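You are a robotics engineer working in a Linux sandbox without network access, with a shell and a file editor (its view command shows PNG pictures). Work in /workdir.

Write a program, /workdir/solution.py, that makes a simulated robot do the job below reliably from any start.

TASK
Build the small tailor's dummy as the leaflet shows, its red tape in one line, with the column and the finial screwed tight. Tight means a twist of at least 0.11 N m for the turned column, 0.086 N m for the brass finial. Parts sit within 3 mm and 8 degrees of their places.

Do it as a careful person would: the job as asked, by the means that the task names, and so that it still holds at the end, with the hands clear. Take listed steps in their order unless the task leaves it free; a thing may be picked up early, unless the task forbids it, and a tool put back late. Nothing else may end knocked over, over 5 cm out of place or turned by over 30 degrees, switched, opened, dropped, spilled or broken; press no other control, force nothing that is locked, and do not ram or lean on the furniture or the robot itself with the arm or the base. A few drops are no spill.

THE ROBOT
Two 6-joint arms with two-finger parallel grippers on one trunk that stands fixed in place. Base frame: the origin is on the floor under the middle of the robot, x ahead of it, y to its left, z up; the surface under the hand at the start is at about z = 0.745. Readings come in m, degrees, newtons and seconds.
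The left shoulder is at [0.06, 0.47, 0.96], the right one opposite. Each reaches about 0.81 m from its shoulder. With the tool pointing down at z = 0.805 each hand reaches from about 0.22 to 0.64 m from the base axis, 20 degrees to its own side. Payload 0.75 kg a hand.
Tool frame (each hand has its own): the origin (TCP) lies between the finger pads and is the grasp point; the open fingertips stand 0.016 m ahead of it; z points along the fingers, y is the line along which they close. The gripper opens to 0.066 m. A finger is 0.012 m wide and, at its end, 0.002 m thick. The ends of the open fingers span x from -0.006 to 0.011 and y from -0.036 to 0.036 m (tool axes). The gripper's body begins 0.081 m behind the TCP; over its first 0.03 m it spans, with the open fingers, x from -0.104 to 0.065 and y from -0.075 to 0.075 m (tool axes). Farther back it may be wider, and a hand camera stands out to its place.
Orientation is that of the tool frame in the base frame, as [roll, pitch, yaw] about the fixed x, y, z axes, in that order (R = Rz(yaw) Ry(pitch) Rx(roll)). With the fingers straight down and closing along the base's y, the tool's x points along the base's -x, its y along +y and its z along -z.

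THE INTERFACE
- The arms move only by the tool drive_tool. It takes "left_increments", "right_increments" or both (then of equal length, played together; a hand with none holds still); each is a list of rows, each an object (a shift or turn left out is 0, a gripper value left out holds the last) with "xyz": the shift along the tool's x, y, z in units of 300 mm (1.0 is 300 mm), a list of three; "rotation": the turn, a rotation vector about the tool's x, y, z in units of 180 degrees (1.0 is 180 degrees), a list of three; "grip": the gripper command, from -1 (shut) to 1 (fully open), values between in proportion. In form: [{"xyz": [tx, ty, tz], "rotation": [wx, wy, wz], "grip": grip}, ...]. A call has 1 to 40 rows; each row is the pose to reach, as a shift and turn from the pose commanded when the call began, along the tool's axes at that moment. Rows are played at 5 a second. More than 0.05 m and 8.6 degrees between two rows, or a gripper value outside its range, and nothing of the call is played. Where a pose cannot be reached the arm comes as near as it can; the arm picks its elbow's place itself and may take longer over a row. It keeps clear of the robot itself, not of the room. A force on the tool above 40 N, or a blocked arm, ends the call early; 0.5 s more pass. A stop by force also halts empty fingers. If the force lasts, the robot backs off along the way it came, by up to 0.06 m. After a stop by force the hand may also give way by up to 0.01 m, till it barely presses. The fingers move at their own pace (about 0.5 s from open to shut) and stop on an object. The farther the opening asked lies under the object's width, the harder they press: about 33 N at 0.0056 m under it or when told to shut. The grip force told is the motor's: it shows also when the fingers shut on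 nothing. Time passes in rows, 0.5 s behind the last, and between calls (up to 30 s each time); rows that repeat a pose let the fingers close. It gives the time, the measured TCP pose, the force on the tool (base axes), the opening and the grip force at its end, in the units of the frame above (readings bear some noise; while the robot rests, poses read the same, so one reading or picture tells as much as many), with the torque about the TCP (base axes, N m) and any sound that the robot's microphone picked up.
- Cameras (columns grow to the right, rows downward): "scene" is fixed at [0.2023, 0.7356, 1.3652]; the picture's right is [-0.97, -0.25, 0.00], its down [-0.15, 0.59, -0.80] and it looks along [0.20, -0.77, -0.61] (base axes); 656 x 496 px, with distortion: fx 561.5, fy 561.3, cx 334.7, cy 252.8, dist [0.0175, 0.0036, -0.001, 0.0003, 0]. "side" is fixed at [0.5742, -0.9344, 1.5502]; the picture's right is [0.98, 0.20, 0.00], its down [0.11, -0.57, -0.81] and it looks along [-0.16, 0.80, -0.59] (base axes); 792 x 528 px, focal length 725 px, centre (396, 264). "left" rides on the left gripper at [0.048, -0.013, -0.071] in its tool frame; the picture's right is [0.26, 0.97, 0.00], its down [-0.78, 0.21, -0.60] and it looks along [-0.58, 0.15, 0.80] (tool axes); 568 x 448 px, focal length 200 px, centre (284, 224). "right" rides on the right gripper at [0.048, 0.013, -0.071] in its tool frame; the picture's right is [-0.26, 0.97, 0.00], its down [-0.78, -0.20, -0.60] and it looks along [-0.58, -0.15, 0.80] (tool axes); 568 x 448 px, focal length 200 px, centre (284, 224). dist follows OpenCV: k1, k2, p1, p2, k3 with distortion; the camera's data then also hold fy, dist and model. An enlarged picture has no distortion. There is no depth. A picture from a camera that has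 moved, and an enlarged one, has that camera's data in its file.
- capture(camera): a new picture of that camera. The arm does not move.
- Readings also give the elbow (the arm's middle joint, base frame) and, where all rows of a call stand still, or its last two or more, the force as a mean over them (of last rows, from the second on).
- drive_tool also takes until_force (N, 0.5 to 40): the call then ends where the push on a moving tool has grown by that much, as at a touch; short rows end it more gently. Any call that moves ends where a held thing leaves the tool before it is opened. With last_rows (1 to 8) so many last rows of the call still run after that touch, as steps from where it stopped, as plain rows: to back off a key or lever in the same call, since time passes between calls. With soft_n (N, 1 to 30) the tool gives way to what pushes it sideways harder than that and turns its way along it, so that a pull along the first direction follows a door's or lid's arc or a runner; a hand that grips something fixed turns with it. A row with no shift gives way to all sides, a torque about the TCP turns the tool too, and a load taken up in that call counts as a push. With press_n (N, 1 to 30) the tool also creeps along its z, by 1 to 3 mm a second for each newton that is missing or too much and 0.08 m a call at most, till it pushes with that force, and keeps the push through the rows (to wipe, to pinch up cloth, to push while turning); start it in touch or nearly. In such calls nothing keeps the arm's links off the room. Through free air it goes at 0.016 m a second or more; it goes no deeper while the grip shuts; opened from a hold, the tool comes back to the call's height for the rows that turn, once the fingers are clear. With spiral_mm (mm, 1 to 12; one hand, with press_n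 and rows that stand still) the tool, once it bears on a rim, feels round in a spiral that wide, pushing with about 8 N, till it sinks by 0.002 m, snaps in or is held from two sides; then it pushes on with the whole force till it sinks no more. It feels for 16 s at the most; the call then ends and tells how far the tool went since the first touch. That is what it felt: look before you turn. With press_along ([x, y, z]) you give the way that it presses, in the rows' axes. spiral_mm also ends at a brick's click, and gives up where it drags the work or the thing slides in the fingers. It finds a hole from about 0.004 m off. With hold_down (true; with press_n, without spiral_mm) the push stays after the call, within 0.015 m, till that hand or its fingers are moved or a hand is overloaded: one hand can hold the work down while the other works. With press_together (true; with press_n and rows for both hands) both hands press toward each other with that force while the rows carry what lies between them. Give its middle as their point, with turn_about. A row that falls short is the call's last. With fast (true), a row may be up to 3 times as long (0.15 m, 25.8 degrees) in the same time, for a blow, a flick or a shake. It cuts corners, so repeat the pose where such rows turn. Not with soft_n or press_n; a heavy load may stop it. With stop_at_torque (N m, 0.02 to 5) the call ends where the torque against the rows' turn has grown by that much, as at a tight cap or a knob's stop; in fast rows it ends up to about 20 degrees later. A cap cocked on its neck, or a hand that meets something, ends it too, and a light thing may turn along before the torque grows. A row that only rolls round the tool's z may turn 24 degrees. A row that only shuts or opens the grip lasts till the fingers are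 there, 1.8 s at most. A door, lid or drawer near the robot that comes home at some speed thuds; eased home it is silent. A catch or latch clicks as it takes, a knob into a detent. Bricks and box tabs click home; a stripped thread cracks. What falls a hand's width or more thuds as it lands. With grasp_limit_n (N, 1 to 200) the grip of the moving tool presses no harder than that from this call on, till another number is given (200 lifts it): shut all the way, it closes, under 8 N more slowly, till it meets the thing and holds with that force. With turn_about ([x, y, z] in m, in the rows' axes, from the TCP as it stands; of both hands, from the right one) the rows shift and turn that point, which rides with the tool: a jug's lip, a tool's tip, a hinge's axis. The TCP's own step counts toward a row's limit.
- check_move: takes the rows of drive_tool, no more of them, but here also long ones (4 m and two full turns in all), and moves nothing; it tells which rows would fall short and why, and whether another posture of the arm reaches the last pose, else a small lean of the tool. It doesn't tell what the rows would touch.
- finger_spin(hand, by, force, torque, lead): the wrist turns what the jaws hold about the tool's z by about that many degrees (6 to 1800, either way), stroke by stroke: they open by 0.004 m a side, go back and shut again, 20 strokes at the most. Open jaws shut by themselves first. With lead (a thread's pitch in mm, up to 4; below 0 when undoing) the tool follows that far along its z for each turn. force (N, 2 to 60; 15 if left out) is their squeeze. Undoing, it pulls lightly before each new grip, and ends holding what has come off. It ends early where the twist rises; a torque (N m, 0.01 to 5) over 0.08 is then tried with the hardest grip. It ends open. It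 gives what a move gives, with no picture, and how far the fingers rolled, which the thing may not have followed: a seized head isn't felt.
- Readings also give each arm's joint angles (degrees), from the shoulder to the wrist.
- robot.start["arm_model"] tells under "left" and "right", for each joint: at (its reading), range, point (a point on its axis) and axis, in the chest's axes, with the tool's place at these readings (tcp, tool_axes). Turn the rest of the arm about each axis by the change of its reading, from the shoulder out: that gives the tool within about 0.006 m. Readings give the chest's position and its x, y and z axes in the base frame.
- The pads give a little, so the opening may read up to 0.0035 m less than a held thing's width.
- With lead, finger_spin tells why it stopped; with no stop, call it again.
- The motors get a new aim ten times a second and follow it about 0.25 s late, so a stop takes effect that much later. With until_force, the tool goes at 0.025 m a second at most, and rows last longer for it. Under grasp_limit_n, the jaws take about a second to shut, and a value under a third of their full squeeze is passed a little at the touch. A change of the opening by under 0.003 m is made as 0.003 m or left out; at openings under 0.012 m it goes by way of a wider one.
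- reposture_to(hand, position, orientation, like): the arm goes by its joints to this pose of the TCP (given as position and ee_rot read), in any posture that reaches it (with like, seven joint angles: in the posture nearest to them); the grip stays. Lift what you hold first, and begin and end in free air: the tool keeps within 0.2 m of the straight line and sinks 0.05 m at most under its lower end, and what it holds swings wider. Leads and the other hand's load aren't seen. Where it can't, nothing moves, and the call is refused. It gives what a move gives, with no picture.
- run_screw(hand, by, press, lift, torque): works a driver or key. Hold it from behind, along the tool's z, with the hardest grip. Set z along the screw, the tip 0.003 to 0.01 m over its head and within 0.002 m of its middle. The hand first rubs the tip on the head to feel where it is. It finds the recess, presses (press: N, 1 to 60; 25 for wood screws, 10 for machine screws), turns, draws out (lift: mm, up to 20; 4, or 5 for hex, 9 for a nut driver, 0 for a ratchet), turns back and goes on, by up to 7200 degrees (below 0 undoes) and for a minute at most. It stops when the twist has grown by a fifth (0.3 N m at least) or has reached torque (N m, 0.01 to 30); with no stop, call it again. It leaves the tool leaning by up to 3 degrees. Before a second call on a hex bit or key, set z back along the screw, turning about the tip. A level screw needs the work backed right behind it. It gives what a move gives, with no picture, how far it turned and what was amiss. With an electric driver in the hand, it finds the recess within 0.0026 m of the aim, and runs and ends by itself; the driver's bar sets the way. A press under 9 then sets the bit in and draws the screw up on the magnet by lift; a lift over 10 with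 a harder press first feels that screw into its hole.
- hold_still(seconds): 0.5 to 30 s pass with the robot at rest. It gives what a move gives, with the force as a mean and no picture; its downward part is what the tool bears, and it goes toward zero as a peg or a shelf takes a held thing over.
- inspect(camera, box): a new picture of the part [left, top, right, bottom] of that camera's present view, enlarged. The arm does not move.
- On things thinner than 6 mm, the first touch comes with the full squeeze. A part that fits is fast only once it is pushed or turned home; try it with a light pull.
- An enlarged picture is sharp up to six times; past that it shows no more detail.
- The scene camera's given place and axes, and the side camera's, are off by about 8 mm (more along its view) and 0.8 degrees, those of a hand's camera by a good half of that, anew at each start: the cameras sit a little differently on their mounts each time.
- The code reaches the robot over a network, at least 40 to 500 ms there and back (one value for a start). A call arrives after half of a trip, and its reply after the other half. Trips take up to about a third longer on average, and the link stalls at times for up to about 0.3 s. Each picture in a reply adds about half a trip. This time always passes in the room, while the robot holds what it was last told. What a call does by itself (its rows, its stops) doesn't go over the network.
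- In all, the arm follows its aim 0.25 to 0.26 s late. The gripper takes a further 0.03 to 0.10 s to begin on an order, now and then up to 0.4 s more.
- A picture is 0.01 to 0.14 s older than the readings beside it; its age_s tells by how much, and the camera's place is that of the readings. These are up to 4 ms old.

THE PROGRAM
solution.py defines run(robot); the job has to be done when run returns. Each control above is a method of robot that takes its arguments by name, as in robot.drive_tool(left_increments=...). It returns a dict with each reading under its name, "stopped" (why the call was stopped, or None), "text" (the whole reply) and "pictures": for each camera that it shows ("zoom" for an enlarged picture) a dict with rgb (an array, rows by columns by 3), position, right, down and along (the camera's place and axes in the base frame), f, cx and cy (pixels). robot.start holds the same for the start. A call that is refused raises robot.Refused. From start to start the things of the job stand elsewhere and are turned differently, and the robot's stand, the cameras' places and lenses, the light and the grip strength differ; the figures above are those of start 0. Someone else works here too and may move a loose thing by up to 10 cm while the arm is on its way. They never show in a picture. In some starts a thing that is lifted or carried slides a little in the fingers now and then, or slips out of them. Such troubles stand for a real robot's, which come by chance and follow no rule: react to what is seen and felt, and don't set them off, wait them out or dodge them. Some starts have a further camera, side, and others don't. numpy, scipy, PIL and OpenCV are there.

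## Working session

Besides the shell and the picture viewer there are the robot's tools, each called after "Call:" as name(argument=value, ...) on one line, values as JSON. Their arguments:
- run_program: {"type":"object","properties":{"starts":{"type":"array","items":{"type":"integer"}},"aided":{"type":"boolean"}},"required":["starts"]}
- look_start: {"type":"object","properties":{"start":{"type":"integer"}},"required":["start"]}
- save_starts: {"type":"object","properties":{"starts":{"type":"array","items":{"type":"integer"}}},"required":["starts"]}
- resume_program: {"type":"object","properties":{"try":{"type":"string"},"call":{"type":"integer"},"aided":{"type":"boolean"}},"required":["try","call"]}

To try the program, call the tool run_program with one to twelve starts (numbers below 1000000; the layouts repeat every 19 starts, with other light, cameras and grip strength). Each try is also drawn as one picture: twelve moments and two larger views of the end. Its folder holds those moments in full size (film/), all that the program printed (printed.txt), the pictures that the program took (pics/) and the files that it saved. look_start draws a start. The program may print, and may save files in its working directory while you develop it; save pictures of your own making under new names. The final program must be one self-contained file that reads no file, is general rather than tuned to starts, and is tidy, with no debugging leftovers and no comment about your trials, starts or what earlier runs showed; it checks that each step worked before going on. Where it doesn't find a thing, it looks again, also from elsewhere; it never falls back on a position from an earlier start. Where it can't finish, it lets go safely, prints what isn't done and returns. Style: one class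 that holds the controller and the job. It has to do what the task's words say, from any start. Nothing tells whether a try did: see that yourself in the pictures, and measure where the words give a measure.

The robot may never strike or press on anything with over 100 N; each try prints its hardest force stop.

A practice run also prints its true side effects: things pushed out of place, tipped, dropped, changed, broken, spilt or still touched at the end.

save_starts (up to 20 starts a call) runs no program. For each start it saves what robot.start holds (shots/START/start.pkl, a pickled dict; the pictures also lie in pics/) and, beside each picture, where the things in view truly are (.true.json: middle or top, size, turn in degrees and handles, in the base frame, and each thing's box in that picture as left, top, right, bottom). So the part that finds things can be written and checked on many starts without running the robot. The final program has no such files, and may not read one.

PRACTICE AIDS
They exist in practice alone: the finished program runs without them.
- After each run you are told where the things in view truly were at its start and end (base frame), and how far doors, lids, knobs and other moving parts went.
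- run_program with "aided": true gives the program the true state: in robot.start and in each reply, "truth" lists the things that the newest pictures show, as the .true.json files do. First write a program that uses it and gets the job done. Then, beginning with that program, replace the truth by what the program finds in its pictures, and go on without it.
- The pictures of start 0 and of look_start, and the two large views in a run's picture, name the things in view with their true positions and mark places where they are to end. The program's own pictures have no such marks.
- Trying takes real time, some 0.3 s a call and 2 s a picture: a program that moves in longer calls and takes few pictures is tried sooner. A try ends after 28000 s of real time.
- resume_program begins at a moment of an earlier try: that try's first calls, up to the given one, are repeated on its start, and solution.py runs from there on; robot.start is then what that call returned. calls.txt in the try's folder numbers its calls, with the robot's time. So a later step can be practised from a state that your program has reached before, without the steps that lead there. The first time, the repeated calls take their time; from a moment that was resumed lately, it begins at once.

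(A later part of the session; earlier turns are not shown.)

```bash
cd /workdir/runs; for r in 029* 030* 031* 035*; do echo "== $r"; grep -v -e ' fit ' -e ' twist ' $r/log.txt | grep -E 'misfit (column|finial) aside [0-9]\.|regrip' | awk '/regrip/{k++; if(k==1)print "       regrip",$4,$6,$7,$8; next} /\[\]$/{k=0;next} {k=0; print $1,$4,$6,$8,$10,$13,$15,$16,$17,$19,$21,$22,$23,$24}' | cut -c1-140; done
```

```text
== 029_start3
[313 column 2.0 7.2 0.6 column(11.3,0.2,-1.5,0,-2.4) [0.306, 0.234, 0.816] -150.0 3 [[-1.3, 1.3, 12.3]]
[314 column 1.2 3.1 0.1 column(10.3,0.5,-2.6,0,0.1) [0.306, 0.234, 0.813] -151.0 0 [[-1.3, -0.4, -6.2]]
[314 column 1.2 3.1 0.1 column(10.3,0.5,-2.6,0,0.1) [0.306, 0.234, 0.813] -151.0 0 [[-1.3, -0.4, -6.2]]
[317 column 0.4 4.0 1.2 column(10.3,2.1,-1.8,0,1.2) [0.306, 0.234, 0.813] -151.0 0 [[-1.3, -0.4, -6.2]]
[317 column 0.4 4.0 1.2 column(10.3,2.1,-1.8,0,1.2) [0.306, 0.234, 0.813] -151.0 0 [[-1.3, -0.4, -6.2]]
       regrip column(10.6,1.1,-0.5,0,0.3) [0.307, 0.236, 0.812]
       regrip column(10.8,0.8,-0.1,0,0.4) [0.307, 0.236, 0.811]
       regrip column(10.8,0.8,-0.1,0,0.4) [0.307, 0.236, 0.81]
       regrip column(10.7,0.9,-0.1,0,0.4) [0.307, 0.236, 0.809]
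       regrip column(10.4,0.2,0.2,0,0.4) [0.307, 0.237, 0.808]
[964 finial 0.4 5.9 0.4 finial(10.8,1.5,0,0,-0.6) [0.307, 0.237, 1.049] -135.0 1 [[2.0, -2.0, 3.5]]
[965 finial 1.5 5.9 0.4 finial(9.9,1.3,0,0,-0.6) [0.308, 0.236, 1.049] -135.0 1 [[-0.9, 1.8, 2.1]]
[966 finial 1.2 5.9 0.5 finial(10.1,1.1,-0.1,0,0.5) [0.307, 0.237, 1.049] -135.0 0 [[-0.1, 0.4, -1.5]]
[969 finial 1.0 6.2 0.5 finial(10.2,1.1,0.3,0,0.5) [0.307, 0.237, 1.049] -135.0 0 [[-0.1, 0.4, -1.5]]
[969 finial 1.0 6.2 0.5 finial(10.2,1.1,0.3,0,0.5) [0.307, 0.237, 1.049] -135.0 0 [[-0.1, 0.4, -1.5]]
       regrip finial(10.6,1.3,0.4,0,0.5) [0.309, 0.238, 1.048]
       regrip finial(10.8,1.7,0.7,0,-0.5) [0.309, 0.238, 1.047]
       regrip finial(10.4,0.7,-0.2,0,-0.4) [0.31, 0.239, 1.047]
       regrip finial(11.1,0.7,-0,0,0.6) [0.309, 0.239, 1.046]
       regrip finial(10.4,1,0.1,0,0.4) [0.307, 0.239, 1.045]
       regrip finial(10.5,1,0.2,0,0.4) [0.307, 0.239, 1.044]
== 030_start11
[236 column 1.2 4.1 0.3 column(-2.9,-1.1,-1.6,0,0.3) [0.346, 0.237, 0.813] -112.0 0 [[-2.5, 0.6, 8.7]]
[236 column 1.2 4.1 0.3 column(-2.9,-1.1,-1.6,0,0.3) [0.346, 0.237, 0.813] -112.0 0 [[-2.5, 0.6, 8.7]]
[236 column 1.2 4.1 0.3 column(-2.9,-1.1,-1.6,0,0.3) [0.346, 0.237, 0.813] -112.0 0 [[-2.5, 0.6, 8.7]]
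[239 column 0.3 4.6 0.4 column(-2.2,-1.6,-1.1,0,0.4) [0.346, 0.237, 0.813] -112.0 0 [[-2.5, 0.6, 8.7]]
[239 column 0.3 4.6 0.4 column(-2.2,-1.6,-1.1,0,0.4) [0.346, 0.237, 0.813] -112.0 0 [[-2.5, 0.6, 8.7]]
       regrip column(-2.2,-1.7,-1,0,0.1) [0.346, 0.237, 0.812]
       regrip column(-2.8,-1.3,-1,0,0.2) [0.346, 0.237, 0.811]
       regrip column(-2,-1.3,-1.1,0,0.2) [0.345, 0.237, 0.81]
       regrip column(-2.3,-1.7,-0.3,0,0.3) [0.345, 0.238, 0.808]
[1010 finial 0.8 5.4 0.5 finial(-3.1,-0.2,-0.5,0,0.5) [0.347, 0.236, 1.049] 111.0 0 [[1.3, -1.7, 6.8]]
[1010 finial 0.8 5.4 0.5 finial(-3.1,-0.2,-0.5,0,0.5) [0.347, 0.236, 1.049] 111.0 0 [[1.3, -1.7, 6.8]]
[1010 finial 0.8 5.4 0.5 finial(-3.1,-0.2,-0.5,0,0.5) [0.347, 0.236, 1.049] 111.0 0 [[1.3, -1.7, 6.8]]
[1013 finial 1.0 5.9 0.3 finial(-3,-0.6,-0,0,0.3) [0.347, 0.236, 1.049] 111.0 0 [[1.3, -1.7, 6.8]]
[1013 finial 1.0 5.9 0.3 finial(-3,-0.6,-0,0,0.3) [0.347, 0.236, 1.049] 111.0 0 [[1.3, -1.7, 6.8]]
       regrip finial(-2.9,-0.7,-0.9,0,-0.6) [0.347, 0.236, 1.05]
       regrip finial(-3,1.4,-5.4,0,-0.7) [0.347, 0.234, 1.053]
       regrip finial(-3,-0.6,-5.2,0,-0.7) [0.347, 0.236, 1.052]
       regrip finial(-3,-0.6,-6.1,0,-0.7) [0.347, 0.236, 1.052]
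       regrip finial(-3,-1.6,-5.9,0,-0.7) [0.347, 0.237, 1.051]
       regrip finial(-3,-0.6,-4.8,0,-0.7) [0.347, 0.236, 1.049]
== 030_start13
[235 column 0.7 3.7 0.3 column(-3.8,0.4,-2,0,0.3) [0.319, 0.198, 0.813] 82.0 0 [[-0.7, 2.2, 8.9]]
[235 column 0.7 3.7 0.3 column(-3.8,0.4,-2,0,0.3) [0.319, 0.198, 0.813] 82.0 0 [[-0.7, 2.2, 8.9]]
[235 column 0.7 3.7 0.3 column(-3.8,0.4,-2,0,0.3) [0.319, 0.198, 0.813] 82.0 0 [[-0.7, 2.2, 8.9]]
[238 column 0.6 4.3 0.6 column(-4.2,0.7,-1.4,0,0.6) [0.319, 0.198, 0.813] 82.0 0 [[-0.7, 2.2, 8.9]]
[238 column 0.6 4.3 0.6 column(-4.2,0.7,-1.4,0,0.6) [0.319, 0.198, 0.813] 82.0 0 [[-0.7, 2.2, 8.9]]
       regrip column(-4.2,-0,-1.1,0,0.2) [0.319, 0.199, 0.812]
       regrip column(-4.2,0.8,-1.3,0,0.2) [0.319, 0.198, 0.811]
       regrip column(-4.2,0.9,-1.2,0,0.2) [0.319, 0.198, 0.81]
       regrip column(-4.2,0.9,-0.3,0,0.2) [0.319, 0.198, 0.808]
[902 finial 1.2 6.0 0.8 finial(-3.5,1.8,0.1,0,-0.2) [0.317, 0.197, 1.049] -83.0 1 [[1.9, -1.6, 4.4]]
[903 finial 1.0 5.9 0.6 finial(-3.3,1,-0,0,-0.4) [0.317, 0.198, 1.049] -83.0 1 [[-1.7, 2.2, 1.9]]
[904 finial 2.1 6.0 0.6 finial(-4.2,1.8,0.1,0,-0.4) [0.317, 0.196, 1.049] -83.0 1 [[0.2, 1.2, -1.7]]
[907 finial 1.7 6.3 0.5 finial(-4.3,1,0.3,0,-0.5) [0.317, 0.197, 1.049] -83.0 1 [[0.2, 1.2, -1.7]]
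[907 finial 1.7 6.3 0.5 finial(-4.3,1,0.3,0,-0.5) [0.317, 0.197, 1.049] -83.0 1 [[0.2, 1.2, -1.7]]
== 030_start14
[278 column 1.9 7.3 0.3 column(0.1,3.9,-0.4,0,-0.7) [0.353, 0.123, 0.815] 56.0 1 [[-2.7, 0.6, 4.8]]
[279 column 1.1 4.4 0.2 column(-0.5,3.5,-1.3,0,0.2) [0.353, 0.124, 0.813] 60.0 0 [[-0.4, 0.3, -1.1]]
[279 column 1.1 4.4 0.2 column(-0.5,3.5,-1.3,0,0.2) [0.353, 0.124, 0.813] 60.0 0 [[-0.4, 0.3, -1.1]]
[282 column 0.7 5.0 0.3 column(-0.3,3.9,-0.8,0,0.3) [0.353, 0.124, 0.813] 60.0 0 [[-0.4, 0.3, -1.1]]
[282 column 0.7 5.0 0.3 column(-0.3,3.9,-0.8,0,0.3) [0.353, 0.124, 0.813] 60.0 0 [[-0.4, 0.3, -1.1]]
       regrip column(0.7,4,-0.5,0,0.1) [0.352, 0.124, 0.812]
       regrip column(-0.2,4,-0.5,0,0.2) [0.353, 0.124, 0.811]
       regrip column(0.8,4,-0.4,0,0.2) [0.352, 0.124, 0.81]
       regrip column(0.7,4,-0.4,0,0.2) [0.352, 0.124, 0.809]
       regrip column(0.7,4,-0.4,0,0.2) [0.352, 0.124, 0.808]
== 030_start5
[168 column 0.2 4.1 0.2 column(4.3,2.5,-1.7,0,0.2) [0.351, 0.115, 0.813] -151.0 0 [[-0.2, 0.7, 9.7]]
[168 column 0.2 4.1 0.2 column(4.3,2.5,-1.7,0,0.2) [0.351, 0.115, 0.813] -151.0 0 [[-0.2, 0.7, 9.7]]
[168 column 0.2 4.1 0.2 column(4.3,2.5,-1.7,0,0.2) [0.351, 0.115, 0.813] -151.0 0 [[-0.2, 0.7, 9.7]]
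[171 column 0.4 4.4 0.2 column(4.2,2.3,-1.4,0,0.2) [0.351, 0.115, 0.813] -151.0 0 [[-0.2, 0.7, 9.7]]
[171 column 0.4 4.4 0.2 column(4.2,2.3,-1.4,0,0.2) [0.351, 0.115, 0.813] -151.0 0 [[-0.2, 0.7, 9.7]]
       regrip column(4.2,2.6,-1.1,0,0.1) [0.351, 0.115, 0.812]
       regrip column(4.8,2.5,-1.1,0,0.1) [0.35, 0.115, 0.811]
       regrip column(4.7,2.5,-1.1,0,0.1) [0.35, 0.115, 0.81]
       regrip column(4.7,2.5,-0.3,0,0.1) [0.35, 0.115, 0.808]
[817 finial 0.2 6.2 0.4 finial(4.2,2,0.2,0,-0.6) [0.35, 0.115, 1.049] -44.0 1 [[2.2, -2.1, 3.8]]
[818 finial 1.1 6.1 0.4 finial(4.5,2.2,0.1,0,0.4) [0.35, 0.114, 1.049] -44.0 0 [[-1.2, 1.4, 0.2]]
[819 finial 1.1 6.3 0.5 finial(4.5,2.2,0.3,0,-0.5) [0.35, 0.114, 1.049] -44.0 1 [[0.5, -1.3, -0.1]]
[822 finial 1.0 6.3 0.7 finial(4.5,2.2,0.3,0,-0.3) [0.35, 0.114, 1.049] -44.0 1 [[0.5, -1.3, -0.1]]
[822 finial 1.0 6.3 0.7 finial(4.5,2.2,0.3,0,-0.3) [0.35, 0.114, 1.049] -44.0 1 [[0.5, -1.3, -0.1]]
       regrip finial(3.8,2.5,0.2,0,0.3) [0.35, 0.114, 1.048]
       regrip finial(3.5,2.7,0.5,0,0.2) [0.35, 0.114, 1.047]
       regrip finial(4.1,2.2,-0.4,0,0.2) [0.349, 0.115, 1.047]
       regrip finial(4.2,2,-0.2,0,0.3) [0.348, 0.116, 1.046]
       regrip finial(3.8,2.1,-0,0,0.4) [0.348, 0.116, 1.045]
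       regrip finial(4.1,2.1,0.2,0,0.4) [0.348, 0.116, 1.044]
== 030_start7
== 030_start8
[205 column 0.7 5.4 0.4 column(2.1,-2.6,-0.4,0,0.4) [0.263, 0.228, 0.813] -121.0 0 [[-3.5, 4.6, 17.8]]
[205 column 0.7 5.4 0.4 column(2.1,-2.6,-0.4,0,0.4) [0.263, 0.228, 0.813] -121.0 0 [[-3.5, 4.6, 17.8]]
[205 column 0.7 5.4 0.4 column(2.1,-2.6,-0.4,0,0.4) [0.263, 0.228, 0.813] -121.0 0 [[-3.5, 4.6, 17.8]]
[207 column 0.2 5.3 0.3 column(2.6,-2.5,-0.5,0,0.3) [0.263, 0.228, 0.813] -121.0 0 [[-3.5, 4.6, 17.8]]
[207 column 0.2 5.3 0.3 column(2.6,-2.5,-0.5,0,0.3) [0.263, 0.228, 0.813] -121.0 0 [[-3.5, 4.6, 17.8]]
       regrip column(2.2,-2.8,-0.9,0,0.2) [0.263, 0.228, 0.812]
       regrip column(2.7,-3.9,-0.9,0,0.3) [0.262, 0.229, 0.811]
       regrip column(2.6,-3.7,0.1,0,0.3) [0.262, 0.229, 0.809]
       regrip column(2.6,-3.8,0.1,0,0.3) [0.262, 0.229, 0.808]
== 031_start14
[540 column 0.1 5.1 0.1 column(-6.9,3.6,-0.7,0,0.1) [0.35, 0.123, 0.813] 168.0 0 [[-1.5, 3.2, 11.2]]
[546 column 0.1 4.0 0.5 column(-7,3.5,-0.7,0,0.5) [0.35, 0.123, 0.812] -104.0 0 [[-1.7, 1.0, 5.7]]
[546 column 0.1 4.0 0.5 column(-7,3.5,-0.7,0,0.5) [0.35, 0.123, 0.812] -104.0 0 [[-1.7, 1.0, 5.7]]
       regrip column(-6.7,3.6,-0.8,0,0.2) [0.35, 0.123, 0.812]
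       regrip column(-6.8,4,-0.6,0,0.1) [0.35, 0.123, 0.811]
       regrip column(-7,3.4,-0.6,0,0.2) [0.35, 0.124, 0.81]
       regrip column(-7,3.3,-0.8,0,0.2) [0.35, 0.124, 0.809]
== 031_start15
[224 column 0.3 5.0 0.3 column(0.5,-0.3,-0.7,0,0.3) [0.317, 0.241, 0.813] -96.0 0 [[-1.4, 1.6, 9.9]]
[230 column 0.3 3.9 0.2 column(0.8,-0.5,-0.8,0,0.2) [0.317, 0.241, 0.812] -9.0 0 [[-3.2, 2.8, 11.4]]
[230 column 0.3 3.9 0.2 column(0.8,-0.5,-0.8,0,0.2) [0.317, 0.241, 0.812] -9.0 0 [[-3.2, 2.8, 11.4]]
       regrip column(0.8,-0.4,-0.9,0,0) [0.317, 0.241, 0.812]
       regrip column(0.5,-0.2,-0.9,0,0.1) [0.317, 0.241, 0.811]
       regrip column(0.5,-0.2,-1,0,0.1) [0.317, 0.241, 0.81]
       regrip column(0.5,-0.1,-0.1,0,0.1) [0.317, 0.241, 0.808]
[843 finial 1.3 6.0 0.5 finial(0.3,0.2,0,0,0.5) [0.317, 0.24, 1.049] -27.0 0 [[0.1, -0.3, 9.6]]
[849 finial 0.7 5.1 0.8 finial(1.1,0.1,0.1,0,0.8) [0.316, 0.241, 1.048] 61.0 0 [[-0.6, 0.5, 7.4]]
[849 finial 0.7 5.1 0.8 finial(1.1,0.1,0.1,0,0.8) [0.316, 0.241, 1.048] 61.0 0 [[-0.6, 0.5, 7.4]]
       regrip finial(1.1,0.3,-1.5,0,0.4) [0.317, 0.24, 1.052]
       regrip finial(1.9,0.3,-7.3,0,-1.6)   
[943 finial 0.7 4.3 0.2 finial(1.4,0.1,0.5,0,0.2) [0.317, 0.24, 1.047] 124.0 0 [[2.1, -1.2, 0.0]]
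       regrip finial(0.8,-0.2,-0.2,0,0.5) [0.318, 0.24, 1.049]
       regrip finial(1.2,-0.3,-0,0,-0.5) [0.318, 0.24, 1.049]
       regrip finial(0.4,0.7,-0.2,0,-0.5) [0.318, 0.239, 1.049]
       regrip finial(1.2,-0.2,0.6,0,-0.5) [0.317, 0.24, 1.048]
       regrip finial(0.9,-0.3,-0.3,0,0.5) [0.318, 0.241, 1.048]
== 031_start16
[264 column 1.8 6.2 0.3 column(-1,1.7,-1.5,0,-0.7) [0.348, 0.229, 0.815] -121.0 1 [[-1.6, -0.5, 7.2]]
[265 column 0.8 3.7 0.1 column(-0.4,2.6,-2,0,0.1) [0.347, 0.23, 0.813] -122.0 0 [[-4.2, 2.9, 5.7]]
[271 column 0.9 3.1 1.5 column(0,2,-1.6,0,1.5) [0.347, 0.23, 0.812] -34.0 0 [[-4.0, 2.5, 2.9]]
[271 column 0.9 3.1 1.5 column(0,2,-1.6,0,1.5) [0.347, 0.23, 0.812] -34.0 0 [[-4.0, 2.5, 2.9]]
       regrip column(-0,2.4,-1,0,0.1) [0.347, 0.23, 0.812]
       regrip column(-0,2.3,-1,0,0.1) [0.347, 0.23, 0.811]
       regrip column(-0,2.4,-1,0,0.1) [0.347, 0.23, 0.81]
       regrip column(-0.1,2.4,-0.1,0,0.1) [0.347, 0.23, 0.808]
== 031_start17
[265 column 0.3 4.4 0.3 column(-1.3,-3.8,-1.4,0,0.3) [0.309, 0.126, 0.813] -93.0 0 [[-0.1, -0.3, 6.4]]
[270 column 0.8 3.9 0.6 column(-1.8,-3.2,-0.9,0,0.6) [0.309, 0.125, 0.812] -5.0 0 [[-1.0, 0.3, 6.8]]
[270 column 0.8 3.9 0.6 column(-1.8,-3.2,-0.9,0,0.6) [0.309, 0.125, 0.812] -5.0 0 [[-1.0, 0.3, 6.8]]
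       regrip column(-1.5,-3.9,-0.8,0,0.1) [0.309, 0.126, 0.812]
       regrip column(-1.5,-3.7,-0.7,0,0.1) [0.309, 0.126, 0.811]
       regrip column(-0.7,-3.5,-0.8,0,0.2) [0.308, 0.126, 0.81]
       regrip column(-1.4,-3.6,-0.1,0,0.3) [0.308, 0.127, 0.808]
[889 finial 0.5 5.8 0.6 finial(-1.2,-4,-0.5,0,0.6) [0.307, 0.126, 1.049] -7.0 0 [[1.7, -2.0, 2.0]]
[895 finial 1.5 5.7 1.3 finial(-1.6,-3,-0.6,0,0.3) [0.306, 0.126, 1.049] 84.0 1 [[1.7, -0.6, 2.5]]
[895 finial 1.5 5.7 1.3 finial(-1.6,-3,-0.6,0,0.3) [0.306, 0.126, 1.049] 84.0 1 [[1.7, -0.6, 2.5]]
       regrip finial(-1.4,-3.8,0.1,0,0.5) [0.306, 0.126, 1.048]
       regrip finial(-1.7,-3.4,0.3,0,-0.5) [0.306, 0.126, 1.047]
       regrip finial(-1.7,-3,-0.5,0,0.7) [0.305, 0.126, 1.047]
       regrip finial(-1.1,-3.4,-0.3,0,-0.4) [0.305, 0.126, 1.046]
       regrip finial(-1.8,-3.4,-0.2,0,0.6) [0.306, 0.126, 1.045]
       regrip finial(-1.7,-2.6,-0,0,0.6) [0.306, 0.125, 1.044]
== 031_start7
[300 column 1.2 7.1 0.3 column(1.4,0.2,-0.7,0,-0.7) [0.388, 0.166, 0.815] -74.0 1 [[-1.3, 0.1, 6.2]]
[301 column 0.7 3.9 0.1 column(0.7,-0.5,-1.9,0,0.1) [0.388, 0.168, 0.813] -73.0 0 [[-1.2, 2.4, 2.7]]
[307 column 0.5 3.6 0.8 column(1.4,-0.6,-1.2,0,0.8) [0.388, 0.168, 0.812] 19.0 0 [[-2.1, 2.7, 4.0]]
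[307 column 0.5 3.6 0.8 column(1.4,-0.6,-1.2,0,0.8) [0.388, 0.168, 0.812] 19.0 0 [[-2.1, 2.7, 4.0]]
       regrip column(1.4,-0.8,-1.2,0,0.2) [0.388, 0.168, 0.812]
       regrip column(1.4,-0.8,-1.2,0,0.1) [0.388, 0.168, 0.811]
       regrip column(1.4,-0.8,-1.3,0,0.1) [0.388, 0.168, 0.81]
       regrip column(1.4,-0.6,-1.1,0,0.2) [0.388, 0.168, 0.809]
[907 finial 0.5 6.2 0.6 finial(1.1,1.2,0.3,0,-0.4) [0.388, 0.167, 1.049] -155.0 1 [[3.4, -2.3, 2.6]]
[913 finial 1.1 5.5 1.2 finial(1.3,0.9,-0.3,0,0.2) [0.387, 0.167, 1.049] -63.0 1 [[1.8, -2.1, 0.3]]
[913 finial 1.1 5.5 1.2 finial(1.3,0.9,-0.3,0,0.2) [0.387, 0.167, 1.049] -63.0 1 [[1.8, -2.1, 0.3]]
       regrip finial(-0.2,-0.1,-0.5,0,-0.9) [0.39, 0.167, 1.05]
       regrip finial(2.1,0.2,-0.4,0,0.2) [0.388, 0.167, 1.049]
       regrip finial(0.5,-0.4,0.3,0,-0.9) [0.389, 0.168, 1.049]
       regrip finial(0.1,-0.5,-0.3,0,-0.8) [0.39, 0.169, 1.049]
       regrip finial(0.2,-0.1,-0.1,0,-2.4) [0.391, 0.17, 1.048]
       regrip finial(1.1,-0.5,0.4,0,-2.3) [0.391, 0.171, 1.047]
== 031_start8
== 035_start12
[202 column 0.2 4.8 0.2 column(-0.6,0.4,-0.9,0,0.2) [0.319, 0.247, 0.813] -117.0 0 [[-0.2, 0.6, 5.6]]
[208 column 0.2 3.6 0.3 column(-0.4,0.5,-1.1,0,0.3) [0.319, 0.247, 0.812] -24.0 0 [[-1.0, 2.2, 7.5]]
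[208 column 0.2 3.6 0.3 column(-0.4,0.5,-1.1,0,0.3) [0.319, 0.247, 0.812] -24.0 0 [[-1.0, 2.2, 7.5]]
       regrip column(-0.4,0.6,-0.9,0,0.1) [0.319, 0.247, 0.812]
       regrip column(-0.4,0.6,-1,0,0.1) [0.319, 0.247, 0.811]
       regrip column(-0.4,0.6,-1,0,0.1) [0.319, 0.247, 0.81]
       regrip column(-0.3,-0.1,0.3,0,0.2) [0.318, 0.248, 0.808]
[923 finial 1.0 5.8 0.4 finial(-0.5,0.8,-0.3,0,-0.6) [0.318, 0.249, 1.049] -154.0 1 [[0.3, -0.8, 9.5]]
[929 finial 1.5 5.2 0.5 finial(-0.1,0.7,0.1,0,-0.5) [0.318, 0.25, 1.048] -63.0 1 [[-1.5, 0.4, 6.6]]
[929 finial 1.5 5.2 0.5 finial(-0.1,0.7,0.1,0,-0.5) [0.318, 0.25, 1.048] -63.0 1 [[-1.5, 0.4, 6.6]]
       regrip finial(-0.3,1.1,0.3,0,0.4) [0.317, 0.249, 1.048]
       regrip finial(-0.8,0.8,0.5,0,0.4) [0.317, 0.25, 1.047]
       regrip finial(-0.2,1.8,-0.3,0,-0.5) [0.316, 0.249, 1.047]
       regrip finial(-0.4,0.8,-0.2,0,0.5) [0.316, 0.25, 1.046]
       regrip finial(-0.9,0.7,0,0,-0.4) [0.316, 0.25, 1.045]
       regrip finial(-0.8,0.6,0.2,0,0.6) [0.316, 0.25, 1.044]
== 035_start14
[327 column 0.4 5.0 0.2 column(0.4,5.3,-0.8,0,0.2) [0.338, 0.119, 0.813] -71.0 0 [[-1.0, 2.4, 8.8]]
[332 column 0.1 3.9 0.3 column(-0.2,5.1,-0.9,0,0.3) [0.338, 0.119, 0.812] 16.0 0 [[-0.6, 1.7, 5.2]]
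[332 column 0.1 3.9 0.3 column(-0.2,5.1,-0.9,0,0.3) [0.338, 0.119, 0.812] 16.0 0 [[-0.6, 1.7, 5.2]]
       regrip column(0.1,5.3,-0.6,0,0.2) [0.338, 0.119, 0.812]
       regrip column(0,5.3,-0.5,0,0.1) [0.338, 0.119, 0.811]
       regrip column(0.1,5.3,-0.5,0,0.1) [0.338, 0.119, 0.81]
       regrip column(0,5.3,0.4,0,0.1) [0.338, 0.119, 0.808]
[893 finial 0.5 6.1 0.4 finial(-0.2,5.6,0.2,0,0.4) [0.337, 0.119, 1.049] 177.0 0 [[1.3, -2.5, 3.5]]
< truncated lines 200-204 >
...l(0.2,5.6,1.4,0,-0.5) [0.338, 0.127, 1.049] 177.0 1 [[0.6, 0.0, 0.7]]
[950 finial 1.2 6.5 0.4 finial(-0.4,5.7,0.8,0,-2.6) [0.341, 0.13, 1.049] 177.0 3 [[1.1, -3.0, 6.7]]
[955 finial 0.8 6.3 0.6 finial(-0,6.7,0.6,0,-1.4) [0.34, 0.129, 1.049] -92.0 2 [[1.4, -2.1, 4.5]]
[957 finial 0.8 6.1 1.2 finial(0,6.5,0.4,0,-1.8) [0.34, 0.131, 1.049] 179.0 3 [[-1.5, 0.3, 5.7]]
== 035_start16
[269 column 0.4 4.3 0.2 column(1.6,1.1,-1.5,0,0.2) [0.285, 0.252, 0.813] -86.0 0 [[-1.2, 1.8, 12.0]]
[274 column 5.6 1.9 6.0 column(1.2,2.6,-3.1,0,6) [0.285, 0.252, 0.812] 4.0 0 [[-0.6, 0.0, 3.5]]
[276 column 0.6 1.2 0.1 column(1.2,1.1,-4.6,0,0.1) [0.285, 0.252, 0.813] -87.0 0 [[-1.8, -0.4, 4.1]]
[295 column 1.3 3.6 0.2 column(0.5,2.4,-2.2,0,0.2) [0.285, 0.253, 0.813] -86.0 0 [[-0.6, 2.0, 12.3]]
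[300 column 7.5 -0.1 6.5 column(-0.9,3.6,-5.1,0,6.5) [0.285, 0.253, 0.812] 2.0 0 [[0.4, -2.0, 0.2]]
[302 column 5.4 -2.3 0.8 column(0.7,2.8,-8.1,0,0.8) [0.282, 0.255, 0.813] -85.0 0 [[-1.3, 1.8, -1.8]]
== 035_start23
[386 column 3.2 7.3 0.7 column(-2.4,3.8,-0.6,0,-0.3) [0.406, 0.172, 0.815] 119.0 1 [[0.2, -0.5, 7.5]]
[387 column 0.8 4.1 0.3 column(-3,4.8,-1.7,0,0.3) [0.405, 0.174, 0.813] 118.0 0 [[-3.1, 1.6, 3.3]]
[393 column 4.3 1.2 3.8 column(-4.2,4.5,-3.7,0,3.8) [0.405, 0.174, 0.812] -147.0 0 [[-0.8, 1.4, -1.4]]
[395 column 1.4 0.5 0.2 column(-3.5,4.3,-5.3,0,-0.8) [0.405, 0.174, 0.813] 118.0 1 [[0.1, -0.3, 1.1]]
[413 column 1.9 5.5 0.3 column(-2.8,6.4,-2.3,0,-1.7) [0.407, 0.171, 0.815] 119.0 2 [[0.0, 0.4, 7.6]]
[419 column 7.1 0.3 5.4 column(-5.8,4.3,-4.6,0,5.4) [0.404, 0.174, 0.812] -149.0 0 [[-2.6, 2.7, 3.9]]
[421 column 1.7 0.5 0.1 column(-3.4,7,-5.3,0,-3.9) [0.407, 0.173, 0.813] 120.0 4 [[1.1, -0.1, 2.4]]
[442 column 1.1 8.1 0.3 column(-2.1,4.2,-0.6,0,-0.7) [0.406, 0.174, 0.816] 119.0 1 [[-1.0, 1.2, 11.1]]
[443 column 1.1 4.6 0.0 column(-3,4.2,-1.1,0,0) [0.405, 0.174, 0.813] 120.0 0 [[-4.1, 4.9, 5.4]]
[449 column 0.6 3.9 0.0 column(-2.1,3.9,-0.9,0,0) [0.405, 0.174, 0.812] -148.0 0 [[-2.8, 3.5, 3.7]]
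[449 column 0.6 3.9 0.0 column(-2.1,3.9,-0.9,0,0) [0.405, 0.174, 0.812] -148.0 0 [[-2.8, 3.5, 3.7]]
       regrip column(-2.2,3.9,-0.9,0,0.1) [0.405, 0.174, 0.812]
       regrip column(-2.2,4.1,-1,0,0.1) [0.405, 0.174, 0.811]
       regrip column(-2.3,4.1,-1.1,0,0.2) [0.405, 0.174, 0.81]
       regrip column(-2.3,4.1,-1.1,0,0.2) [0.405, 0.174, 0.809]
[1118 finial 0.3 6.5 0.3 finial(-1.6,4.2,0.4,0,0.3) [0.404, 0.176, 1.049] -117.0 0 [[1.6, -2.4, 3.3]]
[1119 finial 1.8 6.0 0.9 finial(-1.7,4.3,-0.2,0,0.9) [0.404, 0.174, 1.049] -117.0 0 [[-1.4, 1.2, 3.9]]
[1125 finial 5.0 6.2 1.9 finial(-1.5,4.2,-0,0,-0.1) [0.403, 0.171, 1.049] -26.0 2 [[-0.4, 0.9, 4.2]]
[1127 finial 2.7 5.6 1.7 finial(-2.4,4.7,-0.6,0,0.7) [0.405, 0.173, 1.049] -117.0 1 [[-1.9, 2.9, 2.7]]
[1152 finial 0.5 6.8 0.5 finial(-1.9,4,0.7,0,-0.5) [0.408, 0.179, 1.049] -117.0 1 [[1.3, -2.5, 2.5]]
[1153 finial 2.4 6.2 0.7 finial(-2.1,4.5,0.1,0,-0.3) [0.407, 0.176, 1.049] -117.0 1 [[-2.1, 2.4, 1.8]]
[1159 finial 6.6 5.6 0.9 finial(-1.1,4.3,0.4,0,-0.1) [0.405, 0.172, 1.048] -26.0 1 [[-1.1, 1.8, 2.0]]
[1161 finial 2.9 6.6 0.9 finial(-1.8,5,0.5,0,-0.1) [0.407, 0.175, 1.049] -117.0 1 [[-0.8, -0.5, 3.1]]
[1198 finial 0.7 7.2 0.8 finial(-1.9,5,1,0,-0.2) [0.41, 0.181, 1.049] -117.0 1 [[1.2, -1.6, 3.7]]
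[1199 finial 1.7 6.5 0.6 finial(-2.3,4.6,0.3,0,-0.4) [0.411, 0.18, 1.049] -117.0 1 [[-2.2, 1.5, 1.9]]
[1200 finial 0.4 6.5 0.6 finial(-1.9,4.1,0.3,0,-1.4) [0.411, 0.182, 1.049] -117.0 2 [[-1.8, 0.5, 2.6]]
[1206 finial 2.5 5.5 0.5 finial(-0.8,3.7,0.3,0,-1.5) [0.41, 0.18, 1.048] -25.0 2 [[-0.3, -0.7, 2.8]]
[1206 finial 2.5 5.5 0.5 finial(-0.8,3.7,0.3,0,-1.5) [0.41, 0.18, 1.048] -25.0 2 [[-0.3, -0.7, 2.8]]
       regrip finial(-1.9,3.5,0.3,0,-0.3) [0.407, 0.177, 1.048]
       regrip finial(-0.7,3,-0.7,0,-0.3) [0.406, 0.178, 1.048]
       regrip finial(-0.7,2.5,-0.5,0,-0.4) [0.406, 0.179, 1.047]
       regrip finial(-1.5,3.8,-0.2,0,0.5) [0.406, 0.178, 1.046]
       regrip finial(-1.9,3.9,-0,0,-0.5) [0.406, 0.178, 1.045]
       regrip finial(-1.2,3.4,0.1,0,-0.5) [0.406, 0.178, 1.044]
== 035_start25
[376 column 0.1 4.6 0.0 column(6.9,5.2,-1.2,0,0) [0.36, 0.15, 0.813] -47.0 0 [[-1.0, 1.7, 6.7]]
[381 column 0.4 3.7 0.8 column(7,5,-1.1,0,0.8) [0.36, 0.15, 0.812] 38.0 0 [[0.0, 0.7, 10.3]]
[381 column 0.4 3.7 0.8 column(7,5,-1.1,0,0.8) [0.36, 0.15, 0.812] 38.0 0 [[0.0, 0.7, 10.3]]
       regrip column(6.7,5.2,-1,0,0.2) [0.36, 0.15, 0.812]
       regrip column(6.8,5,-1,0,0.1) [0.36, 0.15, 0.811]
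       regrip column(6.8,5.1,-1.1,0,0.1) [0.36, 0.15, 0.81]
       regrip column(6.8,5,-0.2,0,0.1) [0.36, 0.15, 0.808]
[928 finial 0.5 6.6 0.3 finial(7.7,5.4,0.5,0,-0.7) [0.361, 0.149, 1.049] 49.0 1 [[1.9, -2.6, 3.0]]
[929 finial 2.0 6.7 0.8 finial(7.1,5.8,0.7,0,-0.2) [0.362, 0.147, 1.049] 49.0 1 [[-1.3, 2.3, 0.9]]
[930 finial 0.8 6.4 0.4 finial(7.3,5.4,0.3,0,-0.6) [0.36, 0.149, 1.049] 50.0 1 [[-1.7, 1.4, 0.2]]
[934 finial 2.0 5.5 0.5 finial(7.1,5.3,0.5,0,0.5) [0.363, 0.15, 1.048] 135.0 0 [[-1.0, 0.5, 2.2]]
[934 finial 2.0 5.5 0.5 finial(7.1,5.3,0.5,0,0.5) [0.363, 0.15, 1.048] 135.0 0 [[-1.0, 0.5, 2.2]]
       regrip finial(6.9,5.6,0.2,0,0.4) [0.362, 0.149, 1.048]
       regrip finial(6.5,5.5,-0.5,0,-0.5) [0.363, 0.149, 1.048]
       regrip finial(6.6,5.5,0.6,0,0.5) [0.363, 0.149, 1.046]
       regrip finial(7.1,5.1,-0.3,0,0.5) [0.362, 0.15, 1.046]
       regrip finial(6.7,5.2,-0,0,0.5) [0.362, 0.15, 1.045]
       regrip finial(7,5.1,0.2,0,0.5) [0.362, 0.15, 1.044]
== 035_start28
[323 column 0.7 5.4 0.1 column(-4.1,-3.7,-0.4,0,0.1) [0.386, 0.22, 0.813] -93.0 0 [[-2.4, 0.6, 9.8]]
[329 column 0.4 4.1 0.3 column(-4.2,-3.3,-0.7,0,0.3) [0.386, 0.22, 0.812] -7.0 0 [[-0.6, 1.8, 7.4]]
[329 column 0.4 4.1 0.3 column(-4.2,-3.3,-0.7,0,0.3) [0.386, 0.22, 0.812] -7.0 0 [[-0.6, 1.8, 7.4]]
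       regrip column(-4.3,-3.1,-0.6,0,0.1) [0.386, 0.22, 0.812]
       regrip column(-4.3,-3.3,-0.6,0,0.1) [0.386, 0.22, 0.811]
       regrip column(-4.3,-3.2,-0.6,0,0.1) [0.386, 0.22, 0.81]
       regrip column(-4.2,-3.3,0.3,0,0.1) [0.386, 0.22, 0.808]
[928 finial 1.1 6.5 0.6 finial(-4.1,-4.7,1,0,0.6) [0.387, 0.22, 1.049] -166.0 0 [[-0.1, -1.4, 10.2]]
[929 finial 1.0 6.5 0.7 finial(-3.7,-4.9,1,0,0.7) [0.386, 0.22, 1.049] -165.0 0 [[-2.5, 1.8, 4.5]]
[930 finial 0.4 6.6 1.0 finial(-3.9,-4.2,1.1,0,1) [0.386, 0.22, 1.049] -165.0 0 [[-1.0, 0.5, 4.2]]
[931 finial 0.3 6.6 0.7 finial(-4.5,-4.9,1.1,0,0.7) [0.387, 0.221, 1.049] -165.0 0 [[-1.9, 0.3, 4.9]]
[936 finial 2.5 5.8 0.8 finial(-3.9,-4.2,1.3,0,-0.2) [0.388, 0.222, 1.048] -76.0 1 [[0.2, -0.4, 2.5]]
[936 finial 2.5 5.8 0.8 finial(-3.9,-4.2,1.3,0,-0.2) [0.388, 0.222, 1.048] -76.0 1 [[0.2, -0.4, 2.5]]
       regrip finial(-4.3,-4.2,0.8,0,0.4) [0.386, 0.222, 1.048]
       regrip finial(-4.3,-3.5,1.4,0,-0.6) [0.385, 0.222, 1.047]
       regrip finial(-3.8,-3.7,0.6,0,-0.6) [0.385, 0.222, 1.047]
       regrip finial(-4,-3.7,0.9,0,0.4) [0.385, 0.222, 1.046]
       regrip finial(-4.2,-3.7,1.1,0,0.4) [0.385, 0.222, 1.045]
       regrip finial(-3.8,-3.9,1.1,0,-0.6) [0.385, 0.222, 1.044]
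== 035_start29
[291 column 0.8 4.6 0.2 column(-0.7,1.6,-1.2,0,0.2) [0.396, 0.178, 0.813] -138.0 0 [[-2.1, 1.4, 10.6]]
[297 column 0.3 3.7 0.4 column(-0.1,0.9,-1.1,0,0.4) [0.396, 0.178, 0.812] -55.0 0 [[-2.7, 0.1, 8.4]]
[297 column 0.3 3.7 0.4 column(-0.1,0.9,-1.1,0,0.4) [0.396, 0.178, 0.812] -55.0 0 [[-2.7, 0.1, 8.4]]
       regrip column(-0.2,1,-1.2,0,0.1) [0.396, 0.178, 0.812]
       regrip column(-0.1,1.1,-1.1,0,0.1) [0.396, 0.178, 0.811]
       regrip column(0.8,1.1,-1.1,0,0.1) [0.395, 0.178, 0.81]
       regrip column(0.6,1.2,-0.2,0,0.1) [0.395, 0.178, 0.808]
[918 finial 1.1 6.7 0.7 finial(-0.5,1,0.5,0,0.7) [0.396, 0.178, 1.049] 176.0 0 [[0.1, -0.4, 11.2]]
[919 finial 0.8 6.8 0.4 finial(-0.5,1.2,0.6,0,0.4) [0.396, 0.178, 1.049] 176.0 0 [[-3.4, 2.2, 3.7]]
[920 finial 0.5 6.7 0.7 finial(-0.8,0.9,0.5,0,0.7) [0.397, 0.179, 1.049] 176.0 0 [[-1.7, 1.9, 5.1]]
[921 finial 0.6 6.9 0.6 finial(-0.7,1.4,0.7,0,0.6) [0.396, 0.179, 1.049] 176.0 0 [[-1.7, 0.8, 3.8]]
[926 finial 1.6 5.7 1.1 finial(0.4,0.4,0.5,0,0.1) [0.397, 0.18, 1.048] -99.0 1 [[-1.7, 0.9, 3.9]]
[926 finial 1.6 5.7 1.1 finial(0.4,0.4,0.5,0,0.1) [0.397, 0.18, 1.048] -99.0 1 [[-1.7, 0.9, 3.9]]
       regrip finial(-0.6,0.2,0.4,0,-0.3) [0.4, 0.179, 1.048]
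       regrip finial(-0.3,0.7,0.6,0,0) [0.401, 0.179, 1.047]
       regrip finial(-0.3,0.2,-0.3,0,0) [0.401, 0.18, 1.047]
       regrip finial(1.2,0.4,-0.2,0,-0) [0.399, 0.18, 1.046]
       regrip finial(-0.3,0.4,0,0,-0.1) [0.399, 0.18, 1.045]
       regrip finial(-0.5,0.5,0.2,0,-0.2) [0.399, 0.18, 1.044]
== 035_start32
[186 column 0.4 4.7 0.1 column(-2.2,-1.3,-1,0,0.1) [0.319, 0.199, 0.813] 85.0 0 [[1.2, 1.5, 8.1]]
[192 column 0.2 3.5 0.4 column(-2.5,-1.3,-1.2,0,0.4) [0.319, 0.199, 0.812] 174.0 0 [[-1.1, -0.1, 7.6]]
[192 column 0.2 3.5 0.4 column(-2.5,-1.3,-1.2,0,0.4) [0.319, 0.199, 0.812] 174.0 0 [[-1.1, -0.1, 7.6]]
       regrip column(-2.5,-1.3,-1.1,0,0.2) [0.319, 0.199, 0.812]
       regrip column(-2.5,-1.3,-1.1,0,0.1) [0.319, 0.199, 0.811]
       regrip column(-2.5,-1.4,-1.1,0,0.1) [0.319, 0.199, 0.81]
       regrip column(-2.5,-1.4,-1.2,0,0.1) [0.319, 0.199, 0.809]
[819 finial 0.6 6.6 0.6 finial(-1.3,-1,0.4,0,-1.4) [0.318, 0.197, 1.049] -83.0 2 [[1.6, -1.9, 4.0]]
[820 finial 1.2 6.4 0.6 finial(-1.5,-1.4,0.2,0,-0.4) [0.317, 0.197, 1.049] -84.0 1 [[-1.2, 0.8, 3.1]]
[826 finial 2.1 5.6 0.2 finial(-2.5,-0.5,-0.6,0,-0.8) [0.318, 0.195, 1.049] 7.0 1 [[0.1, 0.5, 2.5]]
[826 finial 2.1 5.6 0.2 finial(-2.5,-0.5,-0.6,0,-0.8) [0.318, 0.195, 1.049] 7.0 1 [[0.1, 0.5, 2.5]]
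       regrip finial(-1.7,-0.9,0.3,0,0.6) [0.318, 0.199, 1.048]
       regrip finial(-2.6,0,0.4,0,0.6) [0.318, 0.199, 1.047]
       regrip finial(-1.7,-0.3,-0.4,0,0.7) [0.318, 0.199, 1.047]
       regrip finial(-2.7,-1,-0.3,0,0.6) [0.318, 0.2, 1.046]
       regrip finial(-2.7,-0.6,-0,0,0.7) [0.318, 0.2, 1.045]
       regrip finial(-1.5,-0.9,0.1,0,0.8) [0.317, 0.2, 1.044]
== 035_start41
[237 column 0.2 4.5 0.2 column(1.9,-5.6,-1.2,0,0.2) [0.306, 0.234, 0.813] 71.0 0 [[-0.4, 1.4, 11.8]]
[242 column 0.5 3.5 0.8 column(1.7,-5.8,-1.2,0,0.8) [0.306, 0.234, 0.812] 158.0 0 [[0.3, 1.6, 5.1]]
[242 column 0.5 3.5 0.8 column(1.7,-5.8,-1.2,0,0.8) [0.306, 0.234, 0.812] 158.0 0 [[0.3, 1.6, 5.1]]
       regrip column(1.5,-5.5,-0.8,0,0.2) [0.306, 0.234, 0.812]
       regrip column(2.2,-5.4,-0.9,0,0.2) [0.305, 0.234, 0.811]
       regrip column(2.2,-5.4,-0.9,0,0.2) [0.305, 0.234, 0.81]
       regrip column(2,-7.3,-2.3,0,0.4) [0.304, 0.236, 0.809]
[797 finial 1.0 5.8 0.4 finial(1.8,-6.4,0,0,-0.6) [0.305, 0.236, 1.049] -137.0 1 [[1.6, -1.5, 5.6]]
[802 finial 0.7 5.2 1.0 finial(1.3,-5.5,0.5,0,1) [0.304, 0.236, 1.048] -49.0 0 [[0.7, -0.2, 4.3]]
[802 finial 0.7 5.2 1.0 finial(1.3,-5.5,0.5,0,1) [0.304, 0.236, 1.048] -49.0 0 [[0.7, -0.2, 4.3]]
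       regrip finial(2.1,-5.8,0.6,0,0.4) [0.304, 0.237, 1.048]
       regrip finial(1.1,-5.2,0.8,0,0.5) [0.305, 0.237, 1.047]
       regrip finial(2.1,-5.2,0.9,0,0.6) [0.304, 0.237, 1.046]
       regrip finial(1.8,-6,0.2,0,0.6) [0.304, 0.238, 1.046]
       regrip finial(1.7,-5.9,0.3,0,0.7) [0.304, 0.238, 1.045]
       regrip finial(1.7,-5.9,0.5,0,0.6) [0.304, 0.238, 1.044]
== 035_start43
[175 column 0.4 4.7 0.2 column(3.1,0.2,-1.1,0,0.2) [0.351, 0.115, 0.813] -17.0 0 [[0.2, 1.4, 6.7]]
[181 column 0.5 3.6 0.3 column(3,-0.3,-1.1,0,0.3) [0.351, 0.115, 0.812] 74.0 0 [[-1.4, 1.7, 7.2]]
[181 column 0.5 3.6 0.3 column(3,-0.3,-1.1,0,0.3) [0.351, 0.115, 0.812] 74.0 0 [[-1.4, 1.7, 7.2]]
       regrip column(3.1,0.1,-1.2,0,0.1) [0.351, 0.115, 0.812]
       regrip column(3.1,0.1,-1.2,0,0.1) [0.351, 0.115, 0.811]
       regrip column(3.9,0,-1.2,0,0.1) [0.35, 0.115, 0.81]
       regrip column(3.9,0.1,-0.3,0,0.1) [0.35, 0.115, 0.808]
[840 finial 0.1 6.2 0.6 finial(2.9,0.2,0.1,0,0.6) [0.35, 0.115, 1.049] -44.0 0 [[1.3, -3.2, 3.9]]
[846 finial 1.3 5.8 0.5 finial(2.7,-0.8,-0.2,0,-0.5) [0.349, 0.116, 1.049] 46.0 1 [[0.0, -0.4, -0.2]]
[846 finial 1.3 5.8 0.5 finial(2.7,-0.8,-0.2,0,-0.5) [0.349, 0.116, 1.049] 46.0 1 [[0.0, -0.4, -0.2]]
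       regrip finial(2.4,-0.7,0.2,0,-0.9) [0.351, 0.115, 1.048]
       regrip finial(3.4,-0.9,0.4,0,0.1) [0.35, 0.116, 1.047]
       regrip finial(2.7,-0.5,-0.5,0,-0.9) [0.35, 0.116, 1.047]
       regrip finial(3.1,-0.6,-0.2,0,0.1) [0.35, 0.116, 1.046]
       regrip finial(3.3,-0.2,-0.1,0,0.2) [0.349, 0.116, 1.045]
       regrip finial(2.5,-0.3,0.1,0,0.2) [0.35, 0.116, 1.044]
== 035_start45
[285 column 0.3 4.5 0.1 column(2.7,3.9,-1.3,0,0.1) [0.386, 0.164, 0.813] -73.0 0 [[-2.1, 1.6, 8.8]]
[290 column 0.5 3.7 0.8 column(2.4,4.3,-1.1,0,0.8) [0.386, 0.164, 0.812] 19.0 0 [[-2.1, 2.5, 5.4]]
[290 column 0.5 3.7 0.8 column(2.4,4.3,-1.1,0,0.8) [0.386, 0.164, 0.812] 19.0 0 [[-2.1, 2.5, 5.4]]
       regrip column(2.3,4.5,-0.8,0,0.2) [0.386, 0.164, 0.812]
       regrip column(2.5,4.6,-0.9,0,0.3) [0.385, 0.164, 0.811]
       regrip column(2.4,4.6,-1,0,0.3) [0.385, 0.164, 0.81]
       regrip column(2.5,4.7,-1,0,0.3) [0.385, 0.164, 0.809]
[827 finial 0.2 5.8 0.6 finial(1.3,4.8,-0.2,0,-0.4) [0.386, 0.165, 1.049] -155.0 1 [[1.9, -3.0, 2.8]]
[832 finial 1.0 5.6 1.3 finial(1.2,4.9,0.6,0,0.3) [0.385, 0.165, 1.048] -64.0 1 [[2.0, -1.5, 5.0]]
[832 finial 1.0 5.6 1.3 finial(1.2,4.9,0.6,0,0.3) [0.385, 0.165, 1.048] -64.0 1 [[2.0, -1.5, 5.0]]
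       regrip finial(1.3,5.2,0.3,0,0.6) [0.385, 0.165, 1.048]
       regrip finial(1.1,4.4,-0.6,0,-0.5) [0.387, 0.166, 1.048]
       regrip finial(1.3,4.6,-0.3,0,0.6) [0.387, 0.166, 1.047]
       regrip finial(0.9,4.7,-0.2,0,0.5) [0.387, 0.166, 1.046]
       regrip finial(1.3,4.8,-0.1,0,0.6) [0.386, 0.166, 1.045]
       regrip finial(0.9,4.7,0.2,0,0.6) [0.387, 0.166, 1.044]
== 035_start8
[186 column 3.3 7.3 0.8 column(0.4,-1.4,-1.5,0,-3.2) [0.264, 0.228, 0.816] -103.0 4 [[-0.7, 1.9, 15.7]]
[187 column 1.3 3.7 0.3 column(-0.4,0.1,-2.1,0,0.3) [0.263, 0.228, 0.813] -103.0 0 [[-0.8, 1.4, 2.3]]
[192 column 0.3 3.3 1.5 column(0.4,2.3,-1.6,0,1.5) [0.263, 0.228, 0.812] -15.0 0 [[0.4, 2.4, 1.1]]
[192 column 0.3 3.3 1.5 column(0.4,2.3,-1.6,0,1.5) [0.263, 0.228, 0.812] -15.0 0 [[0.4, 2.4, 1.1]]
       regrip column(1,1.2,-1.3,0,0.2) [0.262, 0.228, 0.812]
       regrip column(0.9,0.4,-0.9,0,0.3) [0.261, 0.229, 0.811]
       regrip column(1,0.4,-0.6,0,0.3) [0.261, 0.229, 0.81]
       regrip column(0.8,0.3,0.5,0,0.4) [0.261, 0.229, 0.808]
[1066 finial 0.9 6.2 0.3 finial(-0.8,-0.1,0.2,0,0.3) [0.262, 0.228, 1.049] 61.0 0 [[0.0, -0.6, 8.0]]
[1070 finial 0.4 5.1 0.5 finial(0.1,0.4,0,0,0.5) [0.261, 0.228, 1.048] 148.0 0 [[0.4, -0.6, 5.5]]
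[1070 finial 0.4 5.1 0.5 finial(0.1,0.4,0,0,0.5) [0.261, 0.228, 1.048] 148.0 0 [[0.4, -0.6, 5.5]]
       regrip finial(-0.2,0.5,0.4,0,0.4) [0.262, 0.229, 1.048]
       regrip finial(-0.6,-0.2,0.8,0,-0.5) [0.263, 0.23, 1.047]
       regrip finial(0.2,-0.3,0,0,0.6) [0.262, 0.23, 1.047]
       regrip finial(0.4,0.6,0.2,0,0.5) [0.262, 0.229, 1.046]
       regrip finial(-0.3,0.4,0.3,0,0.5) [0.261, 0.23, 1.045]
       regrip finial(0.3,0.3,0.5,0,0.5) [0.26, 0.23, 1.044]
```

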